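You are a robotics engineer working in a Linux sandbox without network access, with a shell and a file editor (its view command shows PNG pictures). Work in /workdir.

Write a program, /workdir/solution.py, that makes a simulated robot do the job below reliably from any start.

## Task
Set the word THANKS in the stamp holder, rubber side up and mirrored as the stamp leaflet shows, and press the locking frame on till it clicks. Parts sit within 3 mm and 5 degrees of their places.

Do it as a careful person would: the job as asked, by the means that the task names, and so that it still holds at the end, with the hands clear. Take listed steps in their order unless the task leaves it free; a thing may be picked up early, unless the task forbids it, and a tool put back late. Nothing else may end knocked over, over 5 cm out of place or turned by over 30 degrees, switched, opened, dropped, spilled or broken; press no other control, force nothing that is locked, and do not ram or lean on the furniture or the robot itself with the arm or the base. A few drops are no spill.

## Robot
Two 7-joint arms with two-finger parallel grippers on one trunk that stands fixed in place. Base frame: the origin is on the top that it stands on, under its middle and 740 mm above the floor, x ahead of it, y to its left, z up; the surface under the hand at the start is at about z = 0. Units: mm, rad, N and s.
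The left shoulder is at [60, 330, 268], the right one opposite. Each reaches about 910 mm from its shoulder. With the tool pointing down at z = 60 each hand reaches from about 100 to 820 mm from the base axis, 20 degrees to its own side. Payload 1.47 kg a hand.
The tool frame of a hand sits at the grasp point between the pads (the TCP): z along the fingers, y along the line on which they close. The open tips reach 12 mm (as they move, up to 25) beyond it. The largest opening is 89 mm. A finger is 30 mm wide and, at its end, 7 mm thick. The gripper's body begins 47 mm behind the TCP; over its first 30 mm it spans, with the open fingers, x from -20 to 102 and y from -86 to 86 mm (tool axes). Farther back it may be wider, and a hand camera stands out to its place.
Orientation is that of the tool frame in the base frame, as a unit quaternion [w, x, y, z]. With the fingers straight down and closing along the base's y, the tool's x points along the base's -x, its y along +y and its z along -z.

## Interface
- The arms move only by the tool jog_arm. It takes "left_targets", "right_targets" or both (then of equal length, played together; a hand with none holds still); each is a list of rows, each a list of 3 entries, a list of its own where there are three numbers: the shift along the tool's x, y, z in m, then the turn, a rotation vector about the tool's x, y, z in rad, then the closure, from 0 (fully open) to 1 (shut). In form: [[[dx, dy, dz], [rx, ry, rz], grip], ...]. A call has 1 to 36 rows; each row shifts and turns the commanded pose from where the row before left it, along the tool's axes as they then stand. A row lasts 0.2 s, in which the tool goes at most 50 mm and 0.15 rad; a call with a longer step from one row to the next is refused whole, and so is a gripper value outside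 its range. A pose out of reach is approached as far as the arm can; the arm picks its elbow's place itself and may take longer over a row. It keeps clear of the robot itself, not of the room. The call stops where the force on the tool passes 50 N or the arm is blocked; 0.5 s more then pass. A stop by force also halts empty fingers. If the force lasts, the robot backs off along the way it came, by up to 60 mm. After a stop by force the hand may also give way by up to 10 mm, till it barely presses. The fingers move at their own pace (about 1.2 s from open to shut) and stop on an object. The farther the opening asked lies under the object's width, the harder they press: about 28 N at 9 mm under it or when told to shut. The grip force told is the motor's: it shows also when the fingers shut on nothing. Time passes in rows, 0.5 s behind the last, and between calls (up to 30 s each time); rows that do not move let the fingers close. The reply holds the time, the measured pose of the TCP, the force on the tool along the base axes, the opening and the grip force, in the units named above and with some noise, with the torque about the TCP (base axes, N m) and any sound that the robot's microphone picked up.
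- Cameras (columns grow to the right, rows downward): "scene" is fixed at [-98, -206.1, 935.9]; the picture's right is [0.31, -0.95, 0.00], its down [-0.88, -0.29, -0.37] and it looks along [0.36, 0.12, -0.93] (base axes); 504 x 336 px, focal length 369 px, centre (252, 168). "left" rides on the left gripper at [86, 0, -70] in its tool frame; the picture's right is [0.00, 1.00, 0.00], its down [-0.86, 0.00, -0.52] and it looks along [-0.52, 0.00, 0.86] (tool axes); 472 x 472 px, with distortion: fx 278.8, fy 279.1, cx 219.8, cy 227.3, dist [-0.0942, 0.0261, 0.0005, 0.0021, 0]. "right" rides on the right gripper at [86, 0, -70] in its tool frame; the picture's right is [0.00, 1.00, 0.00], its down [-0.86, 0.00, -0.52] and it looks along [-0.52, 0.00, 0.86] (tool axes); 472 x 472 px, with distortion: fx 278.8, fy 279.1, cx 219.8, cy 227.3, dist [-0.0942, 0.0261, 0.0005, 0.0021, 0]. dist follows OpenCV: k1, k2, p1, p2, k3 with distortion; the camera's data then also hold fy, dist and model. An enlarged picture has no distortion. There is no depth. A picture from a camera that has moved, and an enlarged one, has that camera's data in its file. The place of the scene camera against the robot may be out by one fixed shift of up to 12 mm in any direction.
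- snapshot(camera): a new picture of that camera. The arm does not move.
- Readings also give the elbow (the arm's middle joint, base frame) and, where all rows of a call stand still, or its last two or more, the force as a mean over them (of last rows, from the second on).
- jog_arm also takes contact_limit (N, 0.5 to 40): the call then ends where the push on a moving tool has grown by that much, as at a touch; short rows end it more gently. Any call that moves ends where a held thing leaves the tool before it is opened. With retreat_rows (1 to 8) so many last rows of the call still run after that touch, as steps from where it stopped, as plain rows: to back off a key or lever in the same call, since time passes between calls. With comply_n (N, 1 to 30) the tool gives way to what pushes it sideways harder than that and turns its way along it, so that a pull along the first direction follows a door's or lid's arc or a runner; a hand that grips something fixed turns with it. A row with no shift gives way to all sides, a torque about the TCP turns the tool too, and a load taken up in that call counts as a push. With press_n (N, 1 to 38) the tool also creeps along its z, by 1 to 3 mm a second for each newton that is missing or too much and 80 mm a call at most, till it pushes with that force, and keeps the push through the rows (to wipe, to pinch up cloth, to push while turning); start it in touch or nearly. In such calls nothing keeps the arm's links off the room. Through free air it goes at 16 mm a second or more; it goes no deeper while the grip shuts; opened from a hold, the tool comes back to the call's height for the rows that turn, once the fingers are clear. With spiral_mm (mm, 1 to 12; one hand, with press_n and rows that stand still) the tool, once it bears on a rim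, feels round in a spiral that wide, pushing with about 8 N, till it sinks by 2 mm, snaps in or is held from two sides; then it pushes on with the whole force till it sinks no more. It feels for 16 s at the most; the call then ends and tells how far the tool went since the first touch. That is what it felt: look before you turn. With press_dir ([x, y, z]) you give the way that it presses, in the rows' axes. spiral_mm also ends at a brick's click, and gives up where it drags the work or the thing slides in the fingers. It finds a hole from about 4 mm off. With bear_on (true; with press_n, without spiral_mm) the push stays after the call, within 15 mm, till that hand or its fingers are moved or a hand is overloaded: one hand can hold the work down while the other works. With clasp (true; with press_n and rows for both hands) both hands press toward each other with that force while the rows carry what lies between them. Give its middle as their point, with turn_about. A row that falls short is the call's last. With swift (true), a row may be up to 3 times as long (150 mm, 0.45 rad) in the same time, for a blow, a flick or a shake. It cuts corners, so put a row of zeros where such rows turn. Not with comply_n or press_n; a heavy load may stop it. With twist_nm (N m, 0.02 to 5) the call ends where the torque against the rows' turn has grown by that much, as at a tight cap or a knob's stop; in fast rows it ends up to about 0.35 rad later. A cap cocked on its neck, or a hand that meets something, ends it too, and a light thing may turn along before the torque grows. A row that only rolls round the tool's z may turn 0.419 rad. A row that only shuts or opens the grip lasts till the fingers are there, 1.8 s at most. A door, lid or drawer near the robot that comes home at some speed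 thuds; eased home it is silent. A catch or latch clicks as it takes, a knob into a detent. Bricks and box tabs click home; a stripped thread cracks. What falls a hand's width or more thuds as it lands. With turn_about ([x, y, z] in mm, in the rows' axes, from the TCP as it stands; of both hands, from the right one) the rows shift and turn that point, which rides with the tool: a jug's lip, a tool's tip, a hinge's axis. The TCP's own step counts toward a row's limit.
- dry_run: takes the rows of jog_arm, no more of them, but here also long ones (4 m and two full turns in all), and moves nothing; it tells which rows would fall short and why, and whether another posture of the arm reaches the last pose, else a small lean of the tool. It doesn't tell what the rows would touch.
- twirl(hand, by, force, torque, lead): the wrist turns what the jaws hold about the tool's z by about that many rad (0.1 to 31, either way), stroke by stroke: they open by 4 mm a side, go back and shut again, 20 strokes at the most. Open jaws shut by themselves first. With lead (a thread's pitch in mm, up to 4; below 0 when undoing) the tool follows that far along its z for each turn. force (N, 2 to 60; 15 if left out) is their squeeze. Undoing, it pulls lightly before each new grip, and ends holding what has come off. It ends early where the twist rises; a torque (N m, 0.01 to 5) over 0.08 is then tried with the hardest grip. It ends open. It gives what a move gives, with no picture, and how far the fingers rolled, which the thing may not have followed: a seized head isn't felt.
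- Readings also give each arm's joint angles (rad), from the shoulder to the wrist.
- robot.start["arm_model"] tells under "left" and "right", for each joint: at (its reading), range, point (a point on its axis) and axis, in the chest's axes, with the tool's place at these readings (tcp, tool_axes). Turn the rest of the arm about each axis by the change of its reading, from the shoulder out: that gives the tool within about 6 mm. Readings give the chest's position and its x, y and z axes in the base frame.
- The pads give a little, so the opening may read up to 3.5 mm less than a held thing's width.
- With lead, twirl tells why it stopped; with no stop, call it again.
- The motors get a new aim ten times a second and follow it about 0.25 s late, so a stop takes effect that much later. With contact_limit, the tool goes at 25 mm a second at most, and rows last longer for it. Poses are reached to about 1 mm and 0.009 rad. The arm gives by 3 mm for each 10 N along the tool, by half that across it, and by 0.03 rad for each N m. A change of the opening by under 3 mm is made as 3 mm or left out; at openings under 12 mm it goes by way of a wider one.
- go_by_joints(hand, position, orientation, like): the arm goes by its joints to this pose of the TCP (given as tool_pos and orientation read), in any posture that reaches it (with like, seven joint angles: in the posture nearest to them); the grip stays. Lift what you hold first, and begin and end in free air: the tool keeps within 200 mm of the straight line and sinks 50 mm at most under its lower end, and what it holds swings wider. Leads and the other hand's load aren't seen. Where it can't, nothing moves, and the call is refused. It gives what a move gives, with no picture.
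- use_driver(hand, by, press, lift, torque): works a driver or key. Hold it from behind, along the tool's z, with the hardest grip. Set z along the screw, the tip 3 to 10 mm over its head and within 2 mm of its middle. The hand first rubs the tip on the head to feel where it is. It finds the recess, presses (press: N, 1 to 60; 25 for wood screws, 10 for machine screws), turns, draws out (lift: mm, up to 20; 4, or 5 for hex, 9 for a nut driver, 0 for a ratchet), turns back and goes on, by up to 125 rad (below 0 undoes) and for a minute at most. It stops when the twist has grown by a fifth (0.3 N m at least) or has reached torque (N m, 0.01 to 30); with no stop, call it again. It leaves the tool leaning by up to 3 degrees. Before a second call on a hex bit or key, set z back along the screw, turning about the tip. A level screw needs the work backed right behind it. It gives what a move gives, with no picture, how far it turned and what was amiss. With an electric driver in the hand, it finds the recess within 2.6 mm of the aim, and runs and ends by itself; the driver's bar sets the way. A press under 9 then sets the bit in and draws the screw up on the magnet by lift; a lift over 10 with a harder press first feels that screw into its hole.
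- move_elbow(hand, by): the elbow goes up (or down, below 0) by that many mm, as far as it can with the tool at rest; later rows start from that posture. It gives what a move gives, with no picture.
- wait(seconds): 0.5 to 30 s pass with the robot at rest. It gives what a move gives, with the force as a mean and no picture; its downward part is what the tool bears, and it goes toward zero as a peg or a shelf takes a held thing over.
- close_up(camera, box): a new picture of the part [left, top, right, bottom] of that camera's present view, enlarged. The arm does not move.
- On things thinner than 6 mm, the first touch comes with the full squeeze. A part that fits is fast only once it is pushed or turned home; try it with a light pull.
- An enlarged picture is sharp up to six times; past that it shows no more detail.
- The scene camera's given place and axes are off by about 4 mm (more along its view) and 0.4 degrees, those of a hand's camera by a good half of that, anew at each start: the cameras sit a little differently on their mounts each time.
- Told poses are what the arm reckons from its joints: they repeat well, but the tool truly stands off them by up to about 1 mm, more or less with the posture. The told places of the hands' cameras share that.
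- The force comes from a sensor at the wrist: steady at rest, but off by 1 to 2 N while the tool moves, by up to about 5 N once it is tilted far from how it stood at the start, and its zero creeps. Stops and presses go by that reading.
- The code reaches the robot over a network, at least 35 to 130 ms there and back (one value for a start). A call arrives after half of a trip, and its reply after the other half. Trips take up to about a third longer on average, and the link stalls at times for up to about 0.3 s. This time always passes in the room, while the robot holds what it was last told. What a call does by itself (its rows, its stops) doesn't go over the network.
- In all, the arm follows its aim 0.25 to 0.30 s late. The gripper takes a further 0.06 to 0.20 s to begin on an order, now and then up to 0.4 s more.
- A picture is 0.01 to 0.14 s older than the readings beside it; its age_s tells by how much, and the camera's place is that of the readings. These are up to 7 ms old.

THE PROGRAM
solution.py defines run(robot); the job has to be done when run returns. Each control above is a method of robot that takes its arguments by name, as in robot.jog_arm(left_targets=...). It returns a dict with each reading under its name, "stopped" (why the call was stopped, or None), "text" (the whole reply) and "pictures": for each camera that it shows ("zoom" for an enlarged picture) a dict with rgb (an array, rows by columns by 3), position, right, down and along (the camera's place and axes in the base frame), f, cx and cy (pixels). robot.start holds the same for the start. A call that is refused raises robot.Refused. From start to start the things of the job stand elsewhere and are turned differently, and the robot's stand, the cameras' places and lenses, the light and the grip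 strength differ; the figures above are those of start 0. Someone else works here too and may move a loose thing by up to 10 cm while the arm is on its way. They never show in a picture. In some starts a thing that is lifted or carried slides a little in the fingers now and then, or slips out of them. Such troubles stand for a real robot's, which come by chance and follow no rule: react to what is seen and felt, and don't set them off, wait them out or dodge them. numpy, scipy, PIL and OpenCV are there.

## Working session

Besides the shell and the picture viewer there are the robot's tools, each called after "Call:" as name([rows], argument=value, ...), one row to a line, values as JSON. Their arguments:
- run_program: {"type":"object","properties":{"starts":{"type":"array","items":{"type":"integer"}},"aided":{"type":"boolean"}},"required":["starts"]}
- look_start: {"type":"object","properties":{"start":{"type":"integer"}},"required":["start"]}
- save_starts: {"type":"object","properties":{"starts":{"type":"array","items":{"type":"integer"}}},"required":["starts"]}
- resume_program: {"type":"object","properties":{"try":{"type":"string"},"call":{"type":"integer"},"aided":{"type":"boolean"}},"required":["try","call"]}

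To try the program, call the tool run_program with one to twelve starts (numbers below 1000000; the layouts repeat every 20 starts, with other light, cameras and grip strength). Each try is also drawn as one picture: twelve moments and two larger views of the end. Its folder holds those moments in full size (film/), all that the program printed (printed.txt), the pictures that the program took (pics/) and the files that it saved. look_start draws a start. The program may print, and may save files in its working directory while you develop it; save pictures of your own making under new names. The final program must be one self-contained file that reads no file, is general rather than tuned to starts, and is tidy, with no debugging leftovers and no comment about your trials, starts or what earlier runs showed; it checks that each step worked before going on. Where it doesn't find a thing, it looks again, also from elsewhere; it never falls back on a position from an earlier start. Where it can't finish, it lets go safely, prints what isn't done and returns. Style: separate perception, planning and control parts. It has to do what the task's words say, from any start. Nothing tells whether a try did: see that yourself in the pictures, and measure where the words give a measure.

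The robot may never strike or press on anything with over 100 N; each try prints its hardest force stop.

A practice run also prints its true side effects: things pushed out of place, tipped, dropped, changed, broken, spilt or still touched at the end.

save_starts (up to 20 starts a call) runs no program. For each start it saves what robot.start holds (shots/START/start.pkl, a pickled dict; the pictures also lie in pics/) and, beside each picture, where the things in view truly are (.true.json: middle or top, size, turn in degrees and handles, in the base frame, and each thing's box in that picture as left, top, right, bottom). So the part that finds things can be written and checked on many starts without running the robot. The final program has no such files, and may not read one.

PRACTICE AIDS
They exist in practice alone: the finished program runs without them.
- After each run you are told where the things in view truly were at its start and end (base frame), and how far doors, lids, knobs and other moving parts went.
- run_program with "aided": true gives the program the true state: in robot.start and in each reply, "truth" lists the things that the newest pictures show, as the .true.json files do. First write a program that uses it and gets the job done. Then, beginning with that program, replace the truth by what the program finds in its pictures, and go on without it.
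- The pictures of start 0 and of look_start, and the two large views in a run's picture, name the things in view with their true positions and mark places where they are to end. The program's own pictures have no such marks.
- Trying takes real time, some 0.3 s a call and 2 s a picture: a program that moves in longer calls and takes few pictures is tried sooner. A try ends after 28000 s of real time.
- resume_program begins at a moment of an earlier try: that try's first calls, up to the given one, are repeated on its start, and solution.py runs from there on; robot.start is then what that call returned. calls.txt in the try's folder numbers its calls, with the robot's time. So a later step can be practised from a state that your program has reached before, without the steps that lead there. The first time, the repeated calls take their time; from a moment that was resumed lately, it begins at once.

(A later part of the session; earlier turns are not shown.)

```bash
cd /workdir; cat dev/src/p1_base.py dev/src/p2_fit.py
```

```text
"""Set THANKS in the stamp holder, mirrored as the leaflet shows, and click the locking frame on.

Parts of the program: geometry, the kit, perception, planning, control, the job.
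Lengths are in mm, angles in rad, poses are 4 x 4 matrices in the base frame.
"""
import collections
import functools
import heapq
import itertools
import math
import re
from dataclasses import dataclass, field

import cv2
import numpy as np
from scipy.optimize import least_squares
from scipy.spatial.transform import Rotation

# ======================================================================================
# Geometry
# ======================================================================================

X, Y, Z = np.eye(3)
DEG = np.pi / 180


def turn(vector):
    """The rotation matrix of a rotation vector."""
    x, y, z = map(float, vector)
    angle = math.sqrt(x * x + y * y + z * z) + 1e-12
    a, b = math.sin(angle) / angle, 2 * (math.sin(angle / 2) / angle) ** 2
    return np.array([[1 - b * (y * y + z * z), b * x * y - a * z, b * x * z + a * y],
                     [b * x * y + a * z, 1 - b * (x * x + z * z), b * y * z - a * x],
                     [b * x * z - a * y, b * y * z + a * x, 1 - b * (x * x + y * y)]])


def turn_vector(matrix):
    """The rotation vector of a rotation matrix or a pose."""
    axis = np.array([matrix[2, 1] - matrix[1, 2], matrix[0, 2] - matrix[2, 0], matrix[1, 0] - matrix[0, 1]]) / 2
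    sine, cosine = math.hypot(*axis) + 1e-12, (matrix[0, 0] + matrix[1, 1] + matrix[2, 2] - 1) / 2
    return axis * math.atan2(sine, cosine) / sine if cosine > -0.9 else Rotation.from_matrix(matrix[:3, :3]).as_rotvec()


def pose(axes=None, at=(0, 0, 0)):
    result = np.eye(4)
    if axes is not None:
        result[:3, :3] = axes
    result[:3, 3] = at
    return result


def level_pose(x, y, z, yaw):
    return pose(turn(Z * yaw), (x, y, z))


def shifted(start, shift):
    return pose(start[:3, :3], start[:3, 3] + shift)


def inverse(a):
    return pose(a[:3, :3].T, -a[:3, :3].T @ a[:3, 3])


def apply(a, points):
    return np.asarray(points, float) @ a[:3, :3].T + a[:3, 3]


def unit(vector):
    return vector / (np.linalg.norm(vector, axis=-1, keepdims=True) + 1e-12)


def wrap(angle):
    return (angle + np.pi) % (2 * np.pi) - np.pi


def heading(vector):
    return float(np.arctan2(vector[1], vector[0]))


def angle_between(a, b):
    return float(np.arccos(np.clip(unit(a) @ unit(b), -1, 1)))


def blend(a, b, share):
    return pose(a[:3, :3] @ turn(share * turn_vector(inverse(a) @ b)), a[:3, 3] + share * (b[:3, 3] - a[:3, 3]))


def gap(a, b):
    """Distance and angle between two poses."""
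    return math.dist(a[:3, 3], b[:3, 3]), math.acos(min(1.0, max(-1.0, (np.vdot(a[:3, :3], b[:3, :3]) - 1) / 2)))


def is_near(a, b, distance, degrees):
    apart, angle = gap(a, b)
    return apart < distance and angle < degrees * DEG


class Box:
    """A cuboid, given by two corners in a frame of its own."""

    SIGNS = np.array(list(itertools.product((-1, 1), repeat=3)))

    def __init__(self, low, high, frame=None):
        low, high = np.array(low, float), np.array(high, float)
        self.half = np.abs(high - low) / 2
        self.pose = (np.eye(4) if frame is None else frame) @ pose(at=(low + high) / 2)

    def placed(self, frame, grown=0.0):
        return Box(-self.half - grown, self.half + grown, frame @ self.pose)

    def distance(self, points):
        excess = np.abs(apply(inverse(self.pose), points)) - self.half
        return np.linalg.norm(np.maximum(excess, 0), axis=-1) + np.minimum(excess.max(-1), 0)

    def hides(self, points, eye):
        """Whether the box lies between the eye and each point."""
        local = inverse(self.pose)
        start = apply(local, points)
        way = apply(local, eye) - start
        way[np.abs(way) < 1e-9] = 1e-9
        a, b = (-self.half - start) / way, (self.half - start) / way
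        enter, leave = np.minimum(a, b).max(-1), np.maximum(a, b).min(-1)
        return (enter < leave) & (leave > 0) & (enter < 1)

    def corners(self):
        return apply(self.pose, self.SIGNS * self.half)

    def skin(self, step):
        """Points on the surface, at most a step apart."""
        ticks = [np.linspace(-h, h, int(np.ceil(2 * h / step)) + 1) for h in self.half]
        grid = np.stack(np.meshgrid(*ticks), -1).reshape(-1, 3)
        return apply(self.pose, grid[(np.abs(grid) > self.half - 1e-6).any(1)])


class Shape:
    """A solid as boxes, and as the edges that a camera sees of it.

    Each edge point has a direction and the normals of the two faces that meet in it. It shows when
    the number of these faces that look at the eye lies in its range. With light_top, the first
    face is lighter than what lies beyond the edge. A real edge may lie off by the shape's play.
    """

    RIDGE, OUTLINE, GROOVE = (1, 2), (1, 1), (2, 2)

    def __init__(self, step, light_top=False, play=0.2):
        self.step, self.light_top, self.play = step, light_top, play
        self.boxes = []
        self.table = np.zeros((0, 14))

    def line(self, start, end, face_a, face_b, shows):
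        start, end = np.array(start, float), np.array(end, float)
        count = max(2, int(round(np.linalg.norm(end - start) / self.step)))
        points = start + np.outer((np.arange(count) + 0.5) / count, end - start)
        rest = np.r_[unit(end - start), face_a, face_b, shows]
        self.table = np.vstack([self.table, np.hstack([points, np.tile(rest, (count, 1))])])

    def ring(self, half, z, radius, face, shows, middle=(0, 0), sides=(X, -X, Y, -Y), outward=1):
        """The straight parts of a level rectangle with rounded corners."""
        half = np.r_[half, 0]
        for side in sides:
            along = np.cross(Z, side)
            centre = np.r_[middle, z] + side * half
            reach = along * (np.abs(along) @ half - radius - 0.3)
            self.line(centre - reach, centre + reach, face, outward * side, shows)

    def uprights(self, half, low, high, radius, middle=(0, 0)):
        """The outlines of the four rounded upright corners of a prism."""
        for angle in (np.arange(12) + 0.5) * np.pi / 6:
            out, before, after = (turn(Z * (angle + d)) @ X for d in (0, -np.pi / 12, np.pi / 12))
            foot = np.r_[middle, 0] + np.sign(out) * (np.r_[half, 0] - radius) * (1, 1, 0) + radius * out
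            self.line(foot + Z * (low + 0.5), foot + Z * (high - 0.5), before, after, self.OUTLINE)

    def block(self, half, low, high, middle=(0, 0)):
        self.boxes.append(Box(np.r_[np.subtract(middle, half), low], np.r_[np.add(middle, half), high]))

    def edges_seen(self, eye):
        """Points, directions and outward directions of the edges that show from an eye in the shape's frame."""
        return self._edges_seen(tuple(3 * np.round(eye / 3)))

    @functools.lru_cache(maxsize=512)
    def _edges_seen(self, eye):
        view = eye - self.table[:, :3]
        facing = sum(np.einsum('ij,ij->i', self.table[:, k:k + 3], view) > 0 for k in (6, 9))
        rows = self.table[(facing >= self.table[:, 12]) & (facing <= self.table[:, 13])]
        for box in self.boxes:
            rows = rows[~box.placed(np.eye(4), -0.45).hides(rows[:, :3], eye)]
        return rows[:, :3], rows[:, 3:6], rows[:, 9:12]

    def solids(self, at, grown=0.0):
        return [box.placed(at, grown) for box in self.boxes]


# ======================================================================================
# The kit
# ======================================================================================
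# Each part's frame lies in the middle of its underside, z up. A peg's letter has its top
# toward +y. The holder's x runs along the row toward the word's first letter.

WORD = 'THANKS'
BOARD_HALF, MAT_TOP, RAIL_WIDTH, RAIL_TOP = (220.0, 115.0), 10.0, 12.5, 28.0
PEG_FOOT, PEG_BODY, PEG_PAD, PEG_LETTER = (10.0, 12.0), (10.0, 9.0), (8.8, 7.8), (6.0, 6.6)
PEG_SHOULDER, PEG_BODY_TOP, PEG_PAD_TOP, PEG_HEIGHT = 11.6, 33.0, 34.2, 35.6
HOLDER_HALF, HOLDER_HEIGHT = (83.8, 23.0), 22.0
POCKET_HALF, POCKET_PITCH, POCKET_DEPTH = (10.3, 12.3), 23.1, 12.0
FRAME_HALF, FRAME_WINDOW = (88.0, 23.0), (68.3, 9.5)
FRAME_TAB, FRAME_HEIGHT = 10.0, 16.0
LEAFLET_HALF_WIDTH, LEAFLET_DEPTH, LEAFLET_HEIGHT, LEAFLET_LEAN = 210.0, 195.0, 265.0, 28 * DEG

MAT_COLOUR, WOOD_COLOUR, POCKET_COLOUR = (87, 105, 96), (165, 132, 93), (80, 63, 44)
PAPER_COLOUR, TABLE_COLOUR = (195, 195, 195), (167, 155, 134)
# Each peg's paint: its hue, the leeway in hue, and the saturations between which a pixel comes to count.
PAINTS = {'T': (4, 22, 0.18, 0.30), 'H': (83, 12, 0.55, 0.75), 'A': (177, 18, 0.30, 0.42),
          'N': (-116, 20, 0.35, 0.50), 'K': (61, 12, 0.66, 0.80), 'S': (-62, 24, 0.25, 0.38)}

STROKE_WIDTH = 2.35
_S_HALF = [(-3.9, 3.9), (-2.2, 5.2), (0, 5.5), (2.4, 5.1), (3.8, 3.9), (4.15, 2.4), (3.2, 0.8), (0, 0)]
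STROKES = {
    'T': [[(-5, 5.5), (5, 5.5)], [(0, 5.5), (0, -5.5)]],
    'H': [[(-4.5, -5.5), (-4.5, 5.5)], [(4.5, -5.5), (4.5, 5.5)], [(-4.5, 0), (4.5, 0)]],
    'A': [[(-5, -5.5), (0, 5.5), (5, -5.5)], [(-3.5, -2.4), (3.5, -2.4)]],
    'N': [[(-4.5, 5.5), (-4.5, -5.5), (4.5, 5.5), (4.5, -5.5)]],
    'K': [[(4, -5.5), (4, 5.5)], [(4, -1.1), (-4.5, 5.5)], [(1.2, 1.1), (-4.7, -5.5)]],
    'S': [_S_HALF, [(-x, -y) for x, y in _S_HALF]],
}
SAME_UPSIDE_DOWN = 'HNS'


def pocket_x(index):
    return (2.5 - index) * POCKET_PITCH


def seat(letter):
    """A letter's place in the holder's frame."""
    return pose(at=(pocket_x(WORD.index(letter)), 0, HOLDER_HEIGHT - POCKET_DEPTH))


def on_mat(part):
    return level_pose(*part[:2, 3], MAT_TOP, heading(part[:3, 0]))


def add_letter(shape, letter, at=np.eye(4)):
    """The raised strokes on a peg's pad, with the edges that lie clear of the other strokes."""
    boxes, edges = [], Shape(shape.step)
    for stroke in STROKES[letter]:
        for start, end in zip(stroke, stroke[1:]):
            way = np.subtract(end, start)
            frame, length, half = at @ level_pose(*start, 0, heading(way)), np.linalg.norm(way), STROKE_WIDTH / 2
            boxes.append(Box((0, -half, PEG_PAD_TOP - 1), (length, half, PEG_HEIGHT + 1), frame))
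            for side, (z, shows) in itertools.product((-1, 1), ((PEG_PAD_TOP, Shape.GROOVE), (PEG_HEIGHT, Shape.OUTLINE))):
                edges.line(*apply(frame, [(0, side * half, z), (length, side * half, z)]), Z, side * frame[:3, 1], shows)
    clear = np.all([box.distance(edges.table[:, :3]) > -0.15 for box in boxes], axis=0)
    shape.table = np.vstack([shape.table, edges.table[clear]])
    shape.boxes += [Box(-box.half + Z, box.half - Z, box.pose) for box in boxes]
    return shape


def make_peg(letter=None):
    shape = Shape(1.0)
    shape.block(PEG_FOOT, 0, PEG_SHOULDER)
    shape.block(PEG_BODY, PEG_SHOULDER, PEG_BODY_TOP)
    shape.block(PEG_PAD, PEG_BODY_TOP, PEG_PAD_TOP)
    if letter:
        add_letter(shape, letter)
    else:
        shape.block(PEG_LETTER, PEG_PAD_TOP, PEG_HEIGHT)
    shape.ring(PEG_FOOT, 0, 1.2, -Z, Shape.RIDGE)
    shape.ring(PEG_FOOT, PEG_SHOULDER, 1.2, Z, Shape.RIDGE, sides=(Y, -Y))
    shape.ring(PEG_BODY, PEG_SHOULDER, 1.2, Z, Shape.GROOVE, sides=(Y, -Y))
    shape.ring(PEG_BODY, PEG_BODY_TOP, 1.2, Z, Shape.RIDGE)
    shape.ring(PEG_PAD, PEG_BODY_TOP, 1.0, Z, Shape.GROOVE)
    shape.ring(PEG_PAD, PEG_PAD_TOP, 1.0, Z, Shape.RIDGE)
    shape.uprights(PEG_FOOT, 0, PEG_SHOULDER, 1.2)
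    shape.uprights(PEG_BODY, PEG_SHOULDER, PEG_BODY_TOP, 1.2)
    return shape


def make_holder():
    shape = Shape(2.0, light_top=True)
    shape.block(HOLDER_HALF, 0, HOLDER_HEIGHT)
    shape.ring(HOLDER_HALF, HOLDER_HEIGHT, 3.0, Z, Shape.RIDGE)
    for index in range(len(WORD)):
        shape.ring(POCKET_HALF, HOLDER_HEIGHT, 0.5, Z, Shape.RIDGE, (pocket_x(index), 0), outward=-1)
    return shape


def make_row():
    """The heads of the pegs when all are seated, in the holder's frame."""
    shape, floor = Shape(1.5, play=0.45), HOLDER_HEIGHT - POCKET_DEPTH
    for index, letter in enumerate(WORD):
        middle = (pocket_x(index), 0)
        add_letter(shape, letter, seat(letter))
        shape.block(PEG_BODY, HOLDER_HEIGHT, floor + PEG_BODY_TOP, middle)
        shape.block(PEG_PAD, floor + PEG_BODY_TOP, floor + PEG_PAD_TOP, middle)
        shape.ring(PEG_BODY, floor + PEG_BODY_TOP, 1.2, Z, Shape.RIDGE, middle)
        shape.ring(PEG_PAD, floor + PEG_BODY_TOP, 1.0, Z, Shape.GROOVE, middle)
        shape.ring(PEG_PAD, floor + PEG_PAD_TOP, 1.0, Z, Shape.RIDGE, middle)
    return shape


def make_frame():
    shape = Shape(2.0, light_top=True)
    rail = (FRAME_HALF[1] - FRAME_WINDOW[1]) / 2
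    end = (FRAME_HALF[0] - FRAME_WINDOW[0]) / 2
    for sign in (-1, 1):
        shape.block((FRAME_HALF[0], rail), FRAME_TAB, FRAME_HEIGHT, (0, sign * (FRAME_HALF[1] - rail)))
        shape.block((end, FRAME_HALF[1]), FRAME_TAB, FRAME_HEIGHT, (sign * (FRAME_HALF[0] - end), 0))
        shape.block((1.8, 13), 0, FRAME_TAB, (sign * (FRAME_HALF[0] - 1.8), 0))
    shape.ring(FRAME_HALF, FRAME_HEIGHT, 3.0, Z, Shape.RIDGE)
    shape.ring(FRAME_HALF, FRAME_TAB, 3.0, -Z, Shape.OUTLINE)
    shape.ring(FRAME_WINDOW, FRAME_HEIGHT, 0.5, Z, Shape.RIDGE, outward=-1)
    shape.ring(FRAME_WINDOW, FRAME_TAB, 0.5, -Z, Shape.OUTLINE, outward=-1)
    return shape


def make_board():
    shape = Shape(5.0)
    shape.block(BOARD_HALF, 0, MAT_TOP)
    mat_half = (BOARD_HALF[0] - RAIL_WIDTH, BOARD_HALF[1])
    shape.ring(mat_half, MAT_TOP, 0, Z, Shape.RIDGE, sides=(Y, -Y))
    shape.ring(mat_half, MAT_TOP, 0, Z, Shape.GROOVE, sides=(X, -X), outward=-1)
    for sign in (-1, 1):
        half, middle = (RAIL_WIDTH / 2, BOARD_HALF[1]), (sign * (BOARD_HALF[0] - RAIL_WIDTH / 2), 0)
        shape.block(half, MAT_TOP, RAIL_TOP, middle)
        shape.ring(half, RAIL_TOP, 0, Z, Shape.RIDGE, middle, sides=(X, -X))
    return shape


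def make_leaflet():
    """The leaflet on its stand; its frame lies in the middle of its lower edge, y away from the robot."""
    shape = Shape(5.0)
    half = LEAFLET_HALF_WIDTH + 80  # its ends are found only roughly
    for top in np.linspace(0, LEAFLET_HEIGHT, 19)[1:]:
        front = (top - LEAFLET_HEIGHT / 18) * np.tan(LEAFLET_LEAN)
        shape.boxes.append(Box((-half, front, 0), (half, LEAFLET_DEPTH, top)))
    return shape


PEG, HOLDER, ROW, FRAME = make_peg(), make_holder(), make_row(), make_frame()
BOARD, LEAFLET = make_board(), make_leaflet()
LETTERS = {letter: add_letter(Shape(0.7), letter) for letter in WORD}
LETTERED = {letter: make_peg(letter) for letter in WORD}
PEG_MIDDLE = np.array([0, 0, PEG_HEIGHT / 2])
PEG_CORNERS = np.vstack([box.corners() for box in PEG.boxes])
PEG_SKIN_DEPTH = 1.5
PEG_SKIN = np.vstack([box.skin(6) for box in PEG.solids(np.eye(4), -PEG_SKIN_DEPTH)[:2]] + [Z * (PEG_HEIGHT - PEG_SKIN_DEPTH)])
FRAME_CORNERS = np.array([(x * FRAME_WINDOW[0], y * FRAME_WINDOW[1], FRAME_TAB) for x in (-1, 1) for y in (-1, 1)])
FRAME_SEAT = pose(at=(0, 0, HOLDER_HEIGHT - FRAME_TAB))
HALF_TURN = pose(turn(Z * np.pi))


# ======================================================================================
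# Perception
# ======================================================================================

class View:
    """An undistorted picture with the pose of its camera."""

    def __init__(self, picture, mount_fix=np.eye(4), balance=np.ones(3), blockers=()):
        axes = np.stack([picture['right'], picture['down'], picture['along']], 1)
        self.told = pose(Rotation.from_matrix(axes).as_matrix(), picture['position'])
        self.pose = self.told @ mount_fix
        self.f = float(picture['f'])
        self.centre = np.array([picture['cx'], picture['cy']], float) - 0.5
        self.rgb = np.asarray(picture['rgb'], np.float32) * np.float32(balance)
        self.smooth = cv2.GaussianBlur(self.rgb, (0, 0), 1.1)
        self.size = np.array(self.rgb.shape[1::-1])
        self.blockers = list(blockers)

    @property
    def eye(self):
        return self.pose[:3, 3]

    def project(self, points):
        local = apply(inverse(self.pose), points)
        return self.centre + self.f * local[..., :2] / np.maximum(local[..., 2:], 1e-3)

    def scale(self, point):
        """Pixels per mm at a point."""
        return self.f / max(apply(inverse(self.pose), point)[2], 1.0)

    def rays(self, pixels):
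        flat = (np.asarray(pixels, float) - self.centre) / self.f
        return np.concatenate([flat, np.ones_like(flat[..., :1])], -1) @ self.pose[:3, :3].T

    def on_level(self, pixels, z):
        rays = self.rays(pixels)
        return self.eye + rays * (z - self.eye[2]) / np.minimum(rays[..., 2:], -1e-3)

    def flattened(self, image, frame, reach, step):
        """An image of this view redrawn on a frame's xy plane, so many steps to each side of its origin."""
        corners = np.array([(0, 0), (2, 0), (2, 2), (0, 2)]) * reach
        pixels = self.project(apply(frame, np.c_[(corners - reach) * step, np.zeros(4)]))
        warp = cv2.getPerspectiveTransform(np.float32(pixels), np.float32(corners))
        return cv2.warpPerspective(image, warp, tuple((2 * reach + 1).tolist()), borderMode=cv2.BORDER_REPLICATE)

    def shows(self, points, margin=3, blockers=()):
        pixels = self.project(points)
        seen = ((pixels >= margin) & (pixels <= self.size - 1 - margin)).all(-1)
        for box in [*self.blockers, *blockers]:
            seen &= ~box.hides(points, self.eye)
        return seen


def sample(image, pixels):
    """Values of an image at an array of positions with two leading axes."""
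    pixels = np.asarray(pixels, np.float32)
    return cv2.remap(image, pixels[..., 0], pixels[..., 1], cv2.INTER_LINEAR, borderMode=cv2.BORDER_REPLICATE)


@dataclass
class Matches:
    """Edge points of a shape, and the edges of a picture that they were matched with."""
    points: np.ndarray
    normals: np.ndarray
    targets: np.ndarray
    strength: np.ndarray

    def misses(self, view, at):
        return np.einsum('ij,ij->i', view.project(apply(at, self.points)) - self.targets, self.normals)


def match_edges(view, shape, at, reach, blockers=()):
    """For each visible edge point, the best edge of the picture within a reach (mm) across it."""
    edges = shape.edges_seen(apply(inverse(at), view.eye))
    seen = view.shows(apply(at, edges[0]), blockers=blockers)
    points, directions, outward = (part[seen] for part in edges)
    if len(points) < 4:
        return Matches(points[:0], np.zeros((0, 2)), np.zeros((0, 2)), np.zeros(0))
    pixels = view.project(apply(at, points))
    along = unit(view.project(apply(at, points + 0.2 * directions)) - pixels)
    normals = along[:, ::-1] * (1, -1)
    away = view.project(apply(at, points + 0.2 * outward)) - pixels
    normals *= np.where(np.einsum('ij,ij->i', normals, away) < 0, -1, 1)[:, None]
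    span = max(2.0, reach * view.scale(apply(at, points.mean(0))))
    steps = np.arange(-int(span) - 3, int(span) + 4)
    across = pixels[:, None] + steps[None, :, None] * normals[:, None]
    profile = sum(sample(view.smooth, across + side * along[:, None]) for side in (-2, 0, 2)) / 3
    change = (profile[:, 2:] - profile[:, :-2]) / 2
    slope = np.linalg.norm(change, axis=-1)
    if shape.light_top:
        slope *= np.where(change[..., 0] > 0, 0.2, 1)
    before, here, after = slope[:, :-2], slope[:, 1:-1], slope[:, 2:]
    steps = steps[2:-2]
    rating = np.where((here >= before) & (here > after), here, 0) * np.exp(-0.5 * (steps / (0.7 * span)) ** 2)
    rows, best = np.arange(len(points)), rating.argmax(1)
    a, b, c = before[rows, best], here[rows, best], after[rows, best]
    offset = steps[best] + np.clip(0.5 * (a - c) / np.minimum(a - 2 * b + c, -1e-6), -0.5, 0.5)
    strength = np.where(rating[rows, best] > 0, b, 0)
    return Matches(points, normals, pixels + offset[:, None] * normals, strength)


@dataclass
class Fit:
    """A fitted pose, the share of the visible edge that the pictures confirm, and the fit's looseness."""
    pose: np.ndarray
    support: float
    count: int
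    spread: np.ndarray = field(default_factory=lambda: np.full(6, np.inf))


# How far a fit may shift along and turn about each axis.
NEARLY_FIXED = (0.3, 0.3, 0.3, 0.005, 0.005, 0.01)
ON_LEVEL = (20, 20, 0.01, 1e-4, 1e-4, 0.5)
NEAR_LEVEL = (20, 20, 1, 0.003, 0.003, 0.5)
ROUGHLY_LEVEL = (20, 20, 4, 0.008, 0.008, 0.5)
ANY_WAY = (20, 20, 8, 0.3, 0.3, 0.5)
EDGE_FAINT, EDGE_CLEAR = 1.5, 5.0


def edge_weight(strength):
    return np.clip((strength - EDGE_FAINT) / (EDGE_CLEAR - EDGE_FAINT), 0, 1)


def fit_pose(views, shape, start, freedom=ON_LEVEL, reaches=(2.5, 1.5, 0.8, 0.5), axes=np.eye(3), blockers=(),
             expected=None):
    """Move a shape till its edges lie on those of the views.

    freedom tells how far it may shift along and turn about the given axes from the expected pose.
    """
    middle = shape.table[:, :3].mean(0)
    expected = start if expected is None else expected
    stiffness = np.diag(1 / np.square(freedom))
    at, spread = start.copy(), np.full(6, np.inf)
    for reach in reaches:
        found = [(view, match_edges(view, shape, at, reach, blockers)) for view in views]
        found = [(view, m) for view, m in found if len(m.points)]
        if not found:
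            return Fit(start, 0.0, 0)
        for _ in range(4):
            pivot = apply(at, middle)
            drift = np.r_[axes.T @ (pivot - apply(expected, middle)),
                          axes.T @ turn_vector(at[:3, :3] @ expected[:3, :3].T)]
            normal, pull = stiffness.copy(), -stiffness @ drift
            for view, m in found:
                world = apply(at, m.points)
                local = apply(inverse(view.pose), world)
                lens = np.c_[m.normals, -np.einsum('ij,ij->i', m.normals, local[:, :2]) / local[:, 2]]
                slope = (lens * view.f / local[:, 2:]) @ view.pose[:3, :3].T
                jacobian = np.c_[slope @ axes, np.cross(world - pivot, slope) @ axes]
                miss = m.misses(view, at)
                tolerance = max(0.6, 0.25 * reach * view.scale(pivot))
                weight = edge_weight(m.strength) / (1 + (miss / tolerance) ** 2) ** 2 / (2 * tolerance) ** 2
                normal += jacobian.T @ (jacobian * weight[:, None])
                pull -= jacobian.T @ (miss * weight)
            step = np.linalg.solve(normal, pull)
            at = pose(turn(axes @ step[3:]), pivot + axes @ step[:3]) @ pose(at=-pivot) @ at
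        spread = np.sqrt(np.diag(np.linalg.inv(normal)))
    agree = np.concatenate([edge_weight(m.strength) * (np.abs(m.misses(view, at)) < max(1.0, shape.play * view.scale(pivot)))
                            for view, m in found])
    return Fit(at, float(agree.mean()), len(agree), spread)


def solve_mount(views, fits):
    """The error of a hand camera's told pose, and the holder's pose, from views of it from several sides."""
    found = [match_edges(view, HOLDER, fit.pose, 0.6) for view, fit in zip(views, fits)]
    mean = np.mean([fit.pose[:3, 3] for fit in fits], axis=0)
    yaw = heading(fits[0].pose[:3, 0])
    prior = np.r_[[4.0] * 3, [0.006] * 3, 1e3, 1e3, 1.0, 1.0, np.tile([0.3] * 3 + [0.0015] * 3, len(views))]

    def unpack(v):
        return pose(turn(v[3:6]), v[:3]), level_pose(mean[0] + v[6], mean[1] + v[7], MAT_TOP + v[8], yaw + v[9])

    def residuals(v):
        fix, holder = unpack(v)
        parts = [v / prior]
        for view, m, slack in zip(views, found, v[10:].reshape(-1, 6)):
            seen_at = view.pose @ inverse(view.told @ fix) @ holder @ pose(turn(slack[3:]), slack[:3])
            parts.append(np.arcsinh(m.misses(view, seen_at) / 0.5) * edge_weight(m.strength) * 0.3)
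        return np.concatenate(parts)

    return unpack(least_squares(residuals, np.zeros(len(prior)), x_scale=np.minimum(prior, 1)).x)
```

```bash
cd /workdir; cat dev/src/p3_find.py dev/src/p4_scene.py
```

```text
def tones(rgb):
    """Lightness and two colour differences, in which a colour cast is a mere offset."""
    red, green, blue = np.moveaxis(np.log(np.asarray(rgb, np.float32) + 6), -1, 0)
    return np.stack([0.15 * (red + green + blue), red - green, (red + green - 2 * blue) * 0.577], -1)


class Pattern:
    """What something flat looks like from above, drawn in its own frame."""

    def __init__(self, half, step, colour):
        self.step = step
        self.half = np.round(np.divide(half, step)).astype(int)
        self.fine = np.full((*(8 * (2 * self.half[::-1] + 1)), 3), colour, np.uint8)

    def spot(self, point):
        return tuple(np.round(8 * (np.divide(point, self.step) + self.half + 0.5) - 0.5).astype(int).tolist())

    def patch(self, half, colour, middle=(0, 0)):
        cv2.rectangle(self.fine, self.spot(np.subtract(middle, half)), self.spot(np.add(middle, half)), colour, -1)
        return self

    def strokes(self, lines, width, colour):
        for line in lines:
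            cv2.polylines(self.fine, [np.array([self.spot(p) for p in line])], False, colour, round(8 * width / self.step))
        return self

    def search(self, view, centre, radius, yaws, look=tones):
        """The best match for each yaw on the level of the centre, as (score, pose), the best first."""
        drawn = look(cv2.GaussianBlur(cv2.resize(self.fine, None, fx=1 / 8, fy=1 / 8, interpolation=cv2.INTER_AREA),
                                      (0, 0), 0.6))
        image = look(cv2.GaussianBlur(view.rgb, (0, 0), max(0.5, 0.5 * self.step * view.scale(centre))))
        margin = int(radius / self.step)
        reach = self.half + margin
        results = []
        for yaw in yaws:
            frame = level_pose(*centre, yaw)
            scores = cv2.matchTemplate(view.flattened(image, frame, reach, self.step), drawn, cv2.TM_CCOEFF_NORMED)
            _, score, _, spot = cv2.minMaxLoc(np.nan_to_num(scores))
            results.append((score, frame @ pose(at=(*((np.array(spot) - margin) * self.step), 0))))
        return sorted(results, key=lambda result: -result[0])


def make_patterns():
    mat_half = (BOARD_HALF[0] - RAIL_WIDTH, BOARD_HALF[1])
    holder = Pattern(np.add(HOLDER_HALF, 9), 2, MAT_COLOUR).patch(HOLDER_HALF, WOOD_COLOUR)
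    for index in range(len(WORD)):
        holder.patch(POCKET_HALF, POCKET_COLOUR, (pocket_x(index), 0))
    patterns = {
        BOARD: Pattern(np.add(mat_half, 16), 4, TABLE_COLOUR).patch(mat_half, MAT_COLOUR),
        HOLDER: holder,
        FRAME: Pattern(np.add(FRAME_HALF, 9), 2, MAT_COLOUR).patch(FRAME_HALF, PAPER_COLOUR)
        .patch(FRAME_WINDOW, MAT_COLOUR),
        LEAFLET: Pattern((LEAFLET_HALF_WIDTH + 30, 18), 3, TABLE_COLOUR)
        .patch((LEAFLET_HALF_WIDTH, 20), PAPER_COLOUR, (0, 20)),
    }
    for letter, lines in STROKES.items():
        patterns[letter] = (Pattern(PEG_BODY, 0.5, (100,) * 3).patch(PEG_PAD, PAPER_COLOUR)
                            .strokes(lines, STROKE_WIDTH, (55,) * 3))
    return patterns


PATTERNS = make_patterns()


def find_board(view, centre):
    """The board's pose, with its y pointing away from the robot."""
    score, at = PATTERNS[BOARD].search(view, (*centre, MAT_TOP), 260, np.arange(-126, -53, 3) * DEG)[0]
    if score < 0.3:
        return None
    return fit_pose([view], BOARD, shifted(at, -Z * MAT_TOP), reaches=(8, 5, 3)).pose


def white_balance(view, board):
    """The gains that give the mat its own colour."""
    grid = np.stack(np.meshgrid(np.arange(-190, 191, 8), np.arange(-100, 101, 8), [MAT_TOP]), -1).reshape(-1, 3)
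    points = apply(board, grid)
    return MAT_COLOUR / np.median(sample(view.smooth, view.project(points[view.shows(points)])[None])[0], axis=0)


def find_leaflet(view, board):
    yaws = heading(board[:3, 0]) + np.arange(-20, 21) * DEG
    centre = apply(board, (0, BOARD_HALF[1] + 90, 0))
    matches = PATTERNS[LEAFLET].search(view, centre, 190, yaws, look=lambda rgb: tones(rgb)[..., 1:] @ np.float32([-1, 1]))
    return matches[0][1] if matches[0][0] > 0.4 else None


def find_bar(view, shape, centre, radius):
    """The holder's or the frame's rough pose on the mat, from a view of the whole of it; or None."""
    height = HOLDER_HEIGHT if shape is HOLDER else FRAME_HEIGHT
    score, at = PATTERNS[shape].search(view, (*centre[:2], MAT_TOP + height), radius, np.arange(-180, 0, 4) * DEG)[0]
    note('bar', shape is HOLDER, score, at[:3, 3])  # DEV
    return shifted(at, -Z * height) if score > 0.35 else None


def track(views, shape, last, blockers=(), freedom=ON_LEVEL, enough=0.92):
    """The fit of something that lies within some millimetres of a pose."""
    best = fit_pose(views, shape, last, freedom, (1.5, 0.8, 0.5), blockers=blockers)
    for nudge in sorted(itertools.product(range(-9, 10, 3), (-4, 0, 4), [0]), key=np.linalg.norm):
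        if best.support > enough or best.count == 0:
            break
        fit = fit_pose(views, shape, last @ pose(at=nudge), freedom, (4, 2.5, 1.5, 0.8, 0.5), blockers=blockers)
        best = max(best, fit, key=lambda option: option.support)
    return best


def paint_map(view, letter, slack=1.0):
    """How much each pixel looks like the paint of a letter's peg, from 0 to 1."""
    hue, leeway, pale, full = PAINTS[letter]
    _, a, b = np.moveaxis(tones(view.smooth), -1, 0)
    off = np.abs(wrap(np.arctan2(b, a) - hue * DEG)) / (slack * leeway * DEG)
    bright = np.clip((view.smooth.max(-1) - 20) / 15, 0, 1)
    return np.clip(3 - 3 * off, 0, 1) * np.clip((np.hypot(a, b) - pale) / (full - pale), 0, 1) * bright


def paint_spots(view, letter, level, allowed, count=8):
    """Places on a level where a view shows a peg's paint, as (amount, point), the likeliest first."""
    size = 9 * view.scale(view.on_level(view.size / 2, level))
    amount = cv2.GaussianBlur(paint_map(view, letter).astype(np.float32), (0, 0), size)
    peaks = np.argwhere((amount >= cv2.dilate(amount, np.ones((int(2 * size) | 1,) * 2))) & (amount > 0.015))
    points = view.on_level(peaks[:, ::-1], level)
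    keep = view.shows(points, 0) & allowed(points)
    return sorted(zip(amount[tuple(peaks.T)][keep], points[keep]), key=lambda spot: -spot[0])[:count]


def resting(axes, point, level):
    """A peg turned in a given way that rests on a level, with its middle over a point."""
    at = pose(axes, np.r_[point[:2], 0] - axes @ PEG_MIDDLE)
    return shifted(at, Z * (level - lowest_of(at)))


def lowest_of(peg):
    return apply(peg, PEG_CORNERS)[:, 2].min()


def middle_of(peg):
    return apply(peg, PEG_MIDDLE)


def stands(peg):
    return peg[2, 2] > np.cos(12 * DEG)


UPRIGHT, ON_SIDE, ON_HEAD = np.eye(3), turn(Y * np.pi / 2), turn(X * np.pi)
ON_SHOULDER = turn(X * (np.pi / 2 + np.arctan((PEG_FOOT[1] - PEG_BODY[1]) / (PEG_BODY_TOP - PEG_SHOULDER))))
RESTS = (UPRIGHT, ON_SIDE, ON_SHOULDER, ON_HEAD)
LEANING = [turn(Y * tilt * DEG) @ turn(Z * roll * DEG) for tilt in range(15, 166, 15) for roll in (0, 45, 90, 135)]


def grey(rgb):
    return np.float32(rgb).min(-1)


def shows_letter(view, peg):
    return unit(apply(inverse(peg), view.eye) - Z * PEG_HEIGHT)[2] > 0.35


def turned_round(view, letter, peg):
    """Whether a view shows a peg's letter half a turn from where its pose has it."""
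    if letter in SAME_UPSIDE_DOWN or not shows_letter(view, peg):
        return False
    as_posed, turned = (fit_pose([view], LETTERS[letter], at, NEARLY_FIXED, (0.6, 0.4)).support for at in (peg, peg @ HALF_TURN))
    return turned > as_posed + 0.08


def standing_guesses(view, letter, near, levels):
    """Poses of a standing peg whose letter matches the view."""
    yaws = np.arange(0, 180 if letter in SAME_UPSIDE_DOWN else 360, 8) * DEG
    guesses = []
    for level in levels:
        centre = view.on_level(view.project(near + Z * 10), level + PEG_PAD_TOP + 0.7)
        score, at = PATTERNS[letter].search(view, centre, 26, yaws, look=grey)[0]
        if score > 0.45:
            guesses.append(shifted(at, -Z * (PEG_PAD_TOP + 0.7)))
    return guesses


class Blob:
    """The pixels of a peg near a point: those more like its paint than like anything around it."""

    def __init__(self, view, letter, near):
        self.view, self.near, self.shrink = view, near, max(1, int(view.scale(near) / 1.5))
        size = view.size // self.shrink

        def small(image):
            return cv2.resize(image, tuple(size), interpolation=cv2.INTER_AREA)

        paint, colour = small(paint_map(view, letter)), tones(small(view.smooth))[..., 1:]
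        pixels = np.stack(np.meshgrid(*(np.arange(n) for n in size)), -1) * self.shrink
        offset = (pixels - view.project(near)) / view.scale(near)
        away, sector = np.linalg.norm(offset, axis=-1), np.round(np.arctan2(offset[..., 1], offset[..., 0]) * 1.5)
        seed, rim = (paint > 0.5) & (away < 28), (paint < 0.1) & (away > 28) & (away < 42)
        self.mask = np.zeros_like(seed)
        if seed.sum() >= 20 and rim.any():
            around = [np.median(colour[rim & (sector == k)], axis=0) for k in np.unique(sector[rim])]
            unlike_around = np.linalg.norm(colour[..., None, :] - around, axis=-1).min(-1)
            alike = np.linalg.norm(colour - np.median(colour[seed], axis=0), axis=-1) < 1.3 * unlike_around
            alike |= small(paint_map(view, letter, slack=2.2)) > 0.8
            labels = cv2.connectedComponents(cv2.morphologyEx(np.uint8(alike), cv2.MORPH_OPEN, np.ones((3, 3))))[1]
            votes = np.bincount(labels[seed], minlength=2)[1:]
            self.mask = (labels == 1 + votes.argmax()) & votes.any()

    def outline(self, at, with_pad):
        """A peg in a pose as the view would show it, with or without its pad, whose grey may pass for paint."""
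        image = np.zeros(self.mask.shape, np.uint8)
        foot, body, pad, _ = PEG.boxes
        shows_pad = apply(inverse(at), self.view.eye)[2] > PEG_PAD_TOP
        for box, value in [(foot, 1), (body, 1)] + [(pad, int(with_pad))] * int(shows_pad):
            corners = (self.view.project(apply(at, box.corners())) + 0.5) / self.shrink - 0.5
            cv2.fillConvexPoly(image, cv2.convexHull(np.round(16 * corners).astype(np.int32)), value, shift=4)
        return image > 0

    def overlap(self, at, pads=(False, True)):
        outlines = [self.outline(at, with_pad) for with_pad in pads]
        return max((outline & self.mask).sum() / max((outline | self.mask).sum(), 1) for outline in outlines)

    def centre_of(self, mask):
        moments = cv2.moments(np.uint8(mask))
        return (np.array([moments['m10'], moments['m01']]) / max(moments['m00'], 1) + 0.5) * self.shrink - 0.5

    def guesses(self, rests, levels):
        """The poses that best match the blob, two for each way to rest and each level, the best first."""
        guesses, centre = [], self.centre_of(self.mask)
        for level, rest in itertools.product(levels if self.mask.any() else (), rests):
            middle = self.view.on_level(centre, middle_of(resting(rest, self.near, level))[2])
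            options = []
            for yaw, with_pad in itertools.product(np.arange(0, 360, 10) * DEG, (False, True)):
                at = resting(turn(Z * yaw) @ rest, middle, level)
                if shows_letter(self.view, at) or not with_pad:
                    at = shifted(at, middle - self.view.on_level(self.centre_of(self.outline(at, with_pad)), middle[2]))
                    options.append((self.overlap(at, [with_pad]), yaw, at))
            options.sort(key=lambda option: -option[0])
            guesses += [options[0], next(option for option in options if abs(wrap(option[1] - options[0][1])) > 60 * DEG)]
        return [at for score, _, at in sorted(guesses, key=lambda guess: -guess[0]) if score > 0.5]


def find_peg(view, letter, near, scene, last=None):
    """The fit of a letter's peg near a point, whether it stands, lies or leans on something; or None."""
    levels, blockers, blob = scene.levels_near(near), scene.blockers([letter]), Blob(view, letter, near)
    options = []

    def consider(guesses, freedom, reaches, handicap=0.0):
        for at in guesses:
            shape = LETTERED[letter] if shows_letter(view, at) else PEG
            fit = fit_pose([view], shape, at, freedom, reaches, blockers=blockers)
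            if turned_round(view, letter, fit.pose):
                fit = fit_pose([view], shape, fit.pose @ HALF_TURN, freedom, reaches, blockers=blockers)
            if fit.support > 0.4 and fit.count > 40:
                misfit = min(scene.misfit(fit.pose), 15)
                options.append((fit.support + blob.overlap(fit.pose) - 0.02 * misfit - handicap, fit))

    def best_rating():
        return max((rating for rating, _ in options), default=0.0)

    standing = standing_guesses(view, letter, near, levels)
    consider(standing, ON_LEVEL, (1.5, 0.8, 0.5))
    if last is not None:
        nudged = [shifted(last, (x, y, 0)) for x in (-2, 0, 2) for y in (-2, 0, 2)]
        consider(nudged, ON_LEVEL, (2, 1.2, 0.6))
        if scene.is_propped(last):
            consider(nudged, ANY_WAY, (2, 1.2, 0.8, 0.5))
    if not any(fit.support > 0.7 for _, fit in options):
        consider(blob.guesses(RESTS, levels), ON_LEVEL, (3, 2, 1.2, 0.6))
    if best_rating() < 1.45 and len(levels) > 1 and not any(fit.support > 0.82 for _, fit in options):
        consider(standing + blob.guesses(LEANING, [np.mean(levels)])[:24], ANY_WAY, (3, 2, 1.2, 0.8, 0.5), 0.15)
    note('  peg', letter, [(round(r, 2), round(f.support, 2), int(np.degrees(np.arccos(min(1, f.pose[2, 2]))))) for r, f in sorted(options, key=lambda o: -o[0])[:3]])  # DEV
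    rating, fit = max(options, key=lambda option: option[0], default=(0.0, None))
    return fit if rating > 0.95 or fit and fit.support > 0.68 else None


def is_seated(view, letter, scene):
    """Whether a view shows a letter's peg at the bottom of its pocket and the right way round."""
    at, blockers = scene.holder @ seat(letter), scene.blockers([letter, BOARD])
    fit = fit_pose([view], LETTERED[letter], at, (1, 1, 4, 0.05, 0.05, 0.05), (1.5, 1, 0.6, 0.4), blockers=blockers)
    head = pose(at=Z * PEG_HEIGHT)
    note('seated?', letter, apply(inverse(at @ head) @ fit.pose @ head, (0, 0, 0)), round(fit.support, 2))  # DEV
    in_place = is_near(fit.pose @ head, at @ head, 2.2, 4)
    return fit.support > 0.68 and in_place and not turned_round(view, letter, fit.pose)


def find_held(views, shape, tool, part_in_tool, blockers=()):
    """The fit of a part between the fingers, which may have slid along them or swung about their line."""
    def slid(along_x, along_z, swing, across=0.0):
        return tool @ pose(turn(Y * swing), (along_x, across, 20 + along_z)) @ pose(at=(0, 0, -20)) @ part_in_tool

    def promise(at):
        matches = match_edges(views[0], shape, at, 0.8, blockers)
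        return np.minimum(matches.strength, 2 * EDGE_CLEAR).sum() / (len(matches.points) + 20)

    def fitted(at):
        return fit_pose(views, shape, at, (3, 0.7, 3, 0.01, 0.1, 0.01), (0.9, 0.6, 0.4, 0.3), tool[:3, :3], blockers)

    def rating(fit):
        distance, angle = gap(fit.pose, tool @ part_in_tool)
        return fit.support * fit.count / (fit.count + 10) - 0.01 * min(distance + 20 * angle, 6)

    nudges = [(0, 0, 0), (0, 0, 0, 0.6), (0, 0, 0, -0.6), (0.6, 0.5, 0), (-0.6, -0.5, 0), (0, 0, 0.04), (0, 0, -0.04)]
    fits = [fitted(slid(*nudge)) for nudge in nudges]
    if max(fit.support for fit in fits) < 0.86:
        slides = itertools.product(np.arange(-6, 7, 1.5), np.arange(-3, 10, 1.5), (0, -0.1, 0.1, -0.25, 0.25, -0.45, 0.45))
        fits += [fitted(at) for at in sorted((slid(*slide) for slide in slides), key=promise, reverse=True)[:16]]
    for _ in range(2):
        best = max(fits, key=rating).pose
        fits += [fitted(best @ inverse(tool @ part_in_tool) @ slid(*nudge)) for nudge in nudges[1:]]
    return max(fits, key=rating)


class Scene:
    """What is known of the things on the table. A thing without a pose has to be looked for."""

    def __init__(self):
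        self.board = self.leaflet = self.holder = self.frame = None
        self.loose = {}
        self.seated = set()

    def pegs(self):
        seated = {letter: self.holder @ seat(letter) for letter in self.seated if self.holder is not None}
        return {**self.loose, **seated}

    def parts(self, without=()):
        """Shapes and poses of the known things; those left out are named by their letter or their shape."""
        named = [(shape, shape, at) for shape, at in
                 ((BOARD, self.board), (LEAFLET, self.leaflet), (HOLDER, self.holder), (FRAME, self.frame))]
        named += [(letter, PEG, at) for letter, at in self.pegs().items()]
        return [(shape, at) for name, shape, at in named if at is not None and name not in without]

    def solids(self, without=()):
        return [box for shape, at in self.parts(without) for box in shape.solids(at)]

    def blockers(self, without=()):
        """Boxes that hide edges from a camera, but not those of a thing that stands on them."""
        return [box for shape, at in self.parts([*without, LEAFLET])
                for box in shape.solids(at, 1.0 if shape is PEG else -0.5)]

    def levels_under(self, points):
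        """The height of what lies under each point."""
        levels = np.zeros(len(points))
        for box in self.solids(without=[*WORD, LEAFLET]):
            inside = box.distance(np.c_[points[:, :2], np.full(len(points), box.pose[2, 3])]) < 0
            levels[inside] = np.maximum(levels[inside], box.pose[2, 3] + box.half[2])
        for letter in WORD * (self.holder is not None):
            floor = self.holder @ seat(letter)
            levels[(np.abs(apply(inverse(floor), points)[:, :2]) < POCKET_HALF).all(1)] = floor[2, 3]
        return levels

    def levels_near(self, point):
        """The heights on which a peg seen at about this point may rest."""
        around = point + 7 * np.array([(x, y, 0) for x in range(-4, 5) for y in range(-4, 5)])
        return sorted(set(np.round(self.levels_under(around))))

    def misfit(self, peg):
        """How far a peg's pose is from resting on what lies under it."""
        points = apply(peg, PEG_SKIN)
        return abs((points[:, 2] - self.levels_under(points)).min() - PEG_SKIN_DEPTH)

    def is_propped(self, peg):
        """Whether a peg leans on something, rather than standing or lying flat."""
        return min(abs(angle_between(peg[:3, 2], Z) - np.arccos(rest[2, 2])) for rest in RESTS) > 0.5 * DEG or self.misfit(peg) > 1

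    def frame_height(self):
        """How far the frame lies above its seat on the holder; infinite unless it is down around the pegs."""
        if self.frame is None or self.holder is None:
            return np.inf
        corners = FRAME_CORNERS * np.where(self.frame[:3, 0] @ self.holder[:3, 0] < 0, (-1, -1, 1), 1)
        off = apply(inverse(self.holder @ FRAME_SEAT) @ self.frame, corners) - FRAME_CORNERS
        return off[:, 2].mean() if np.abs(off[:, :2]).max() < 3 and off[:, 2].max() < 12 else np.inf
```

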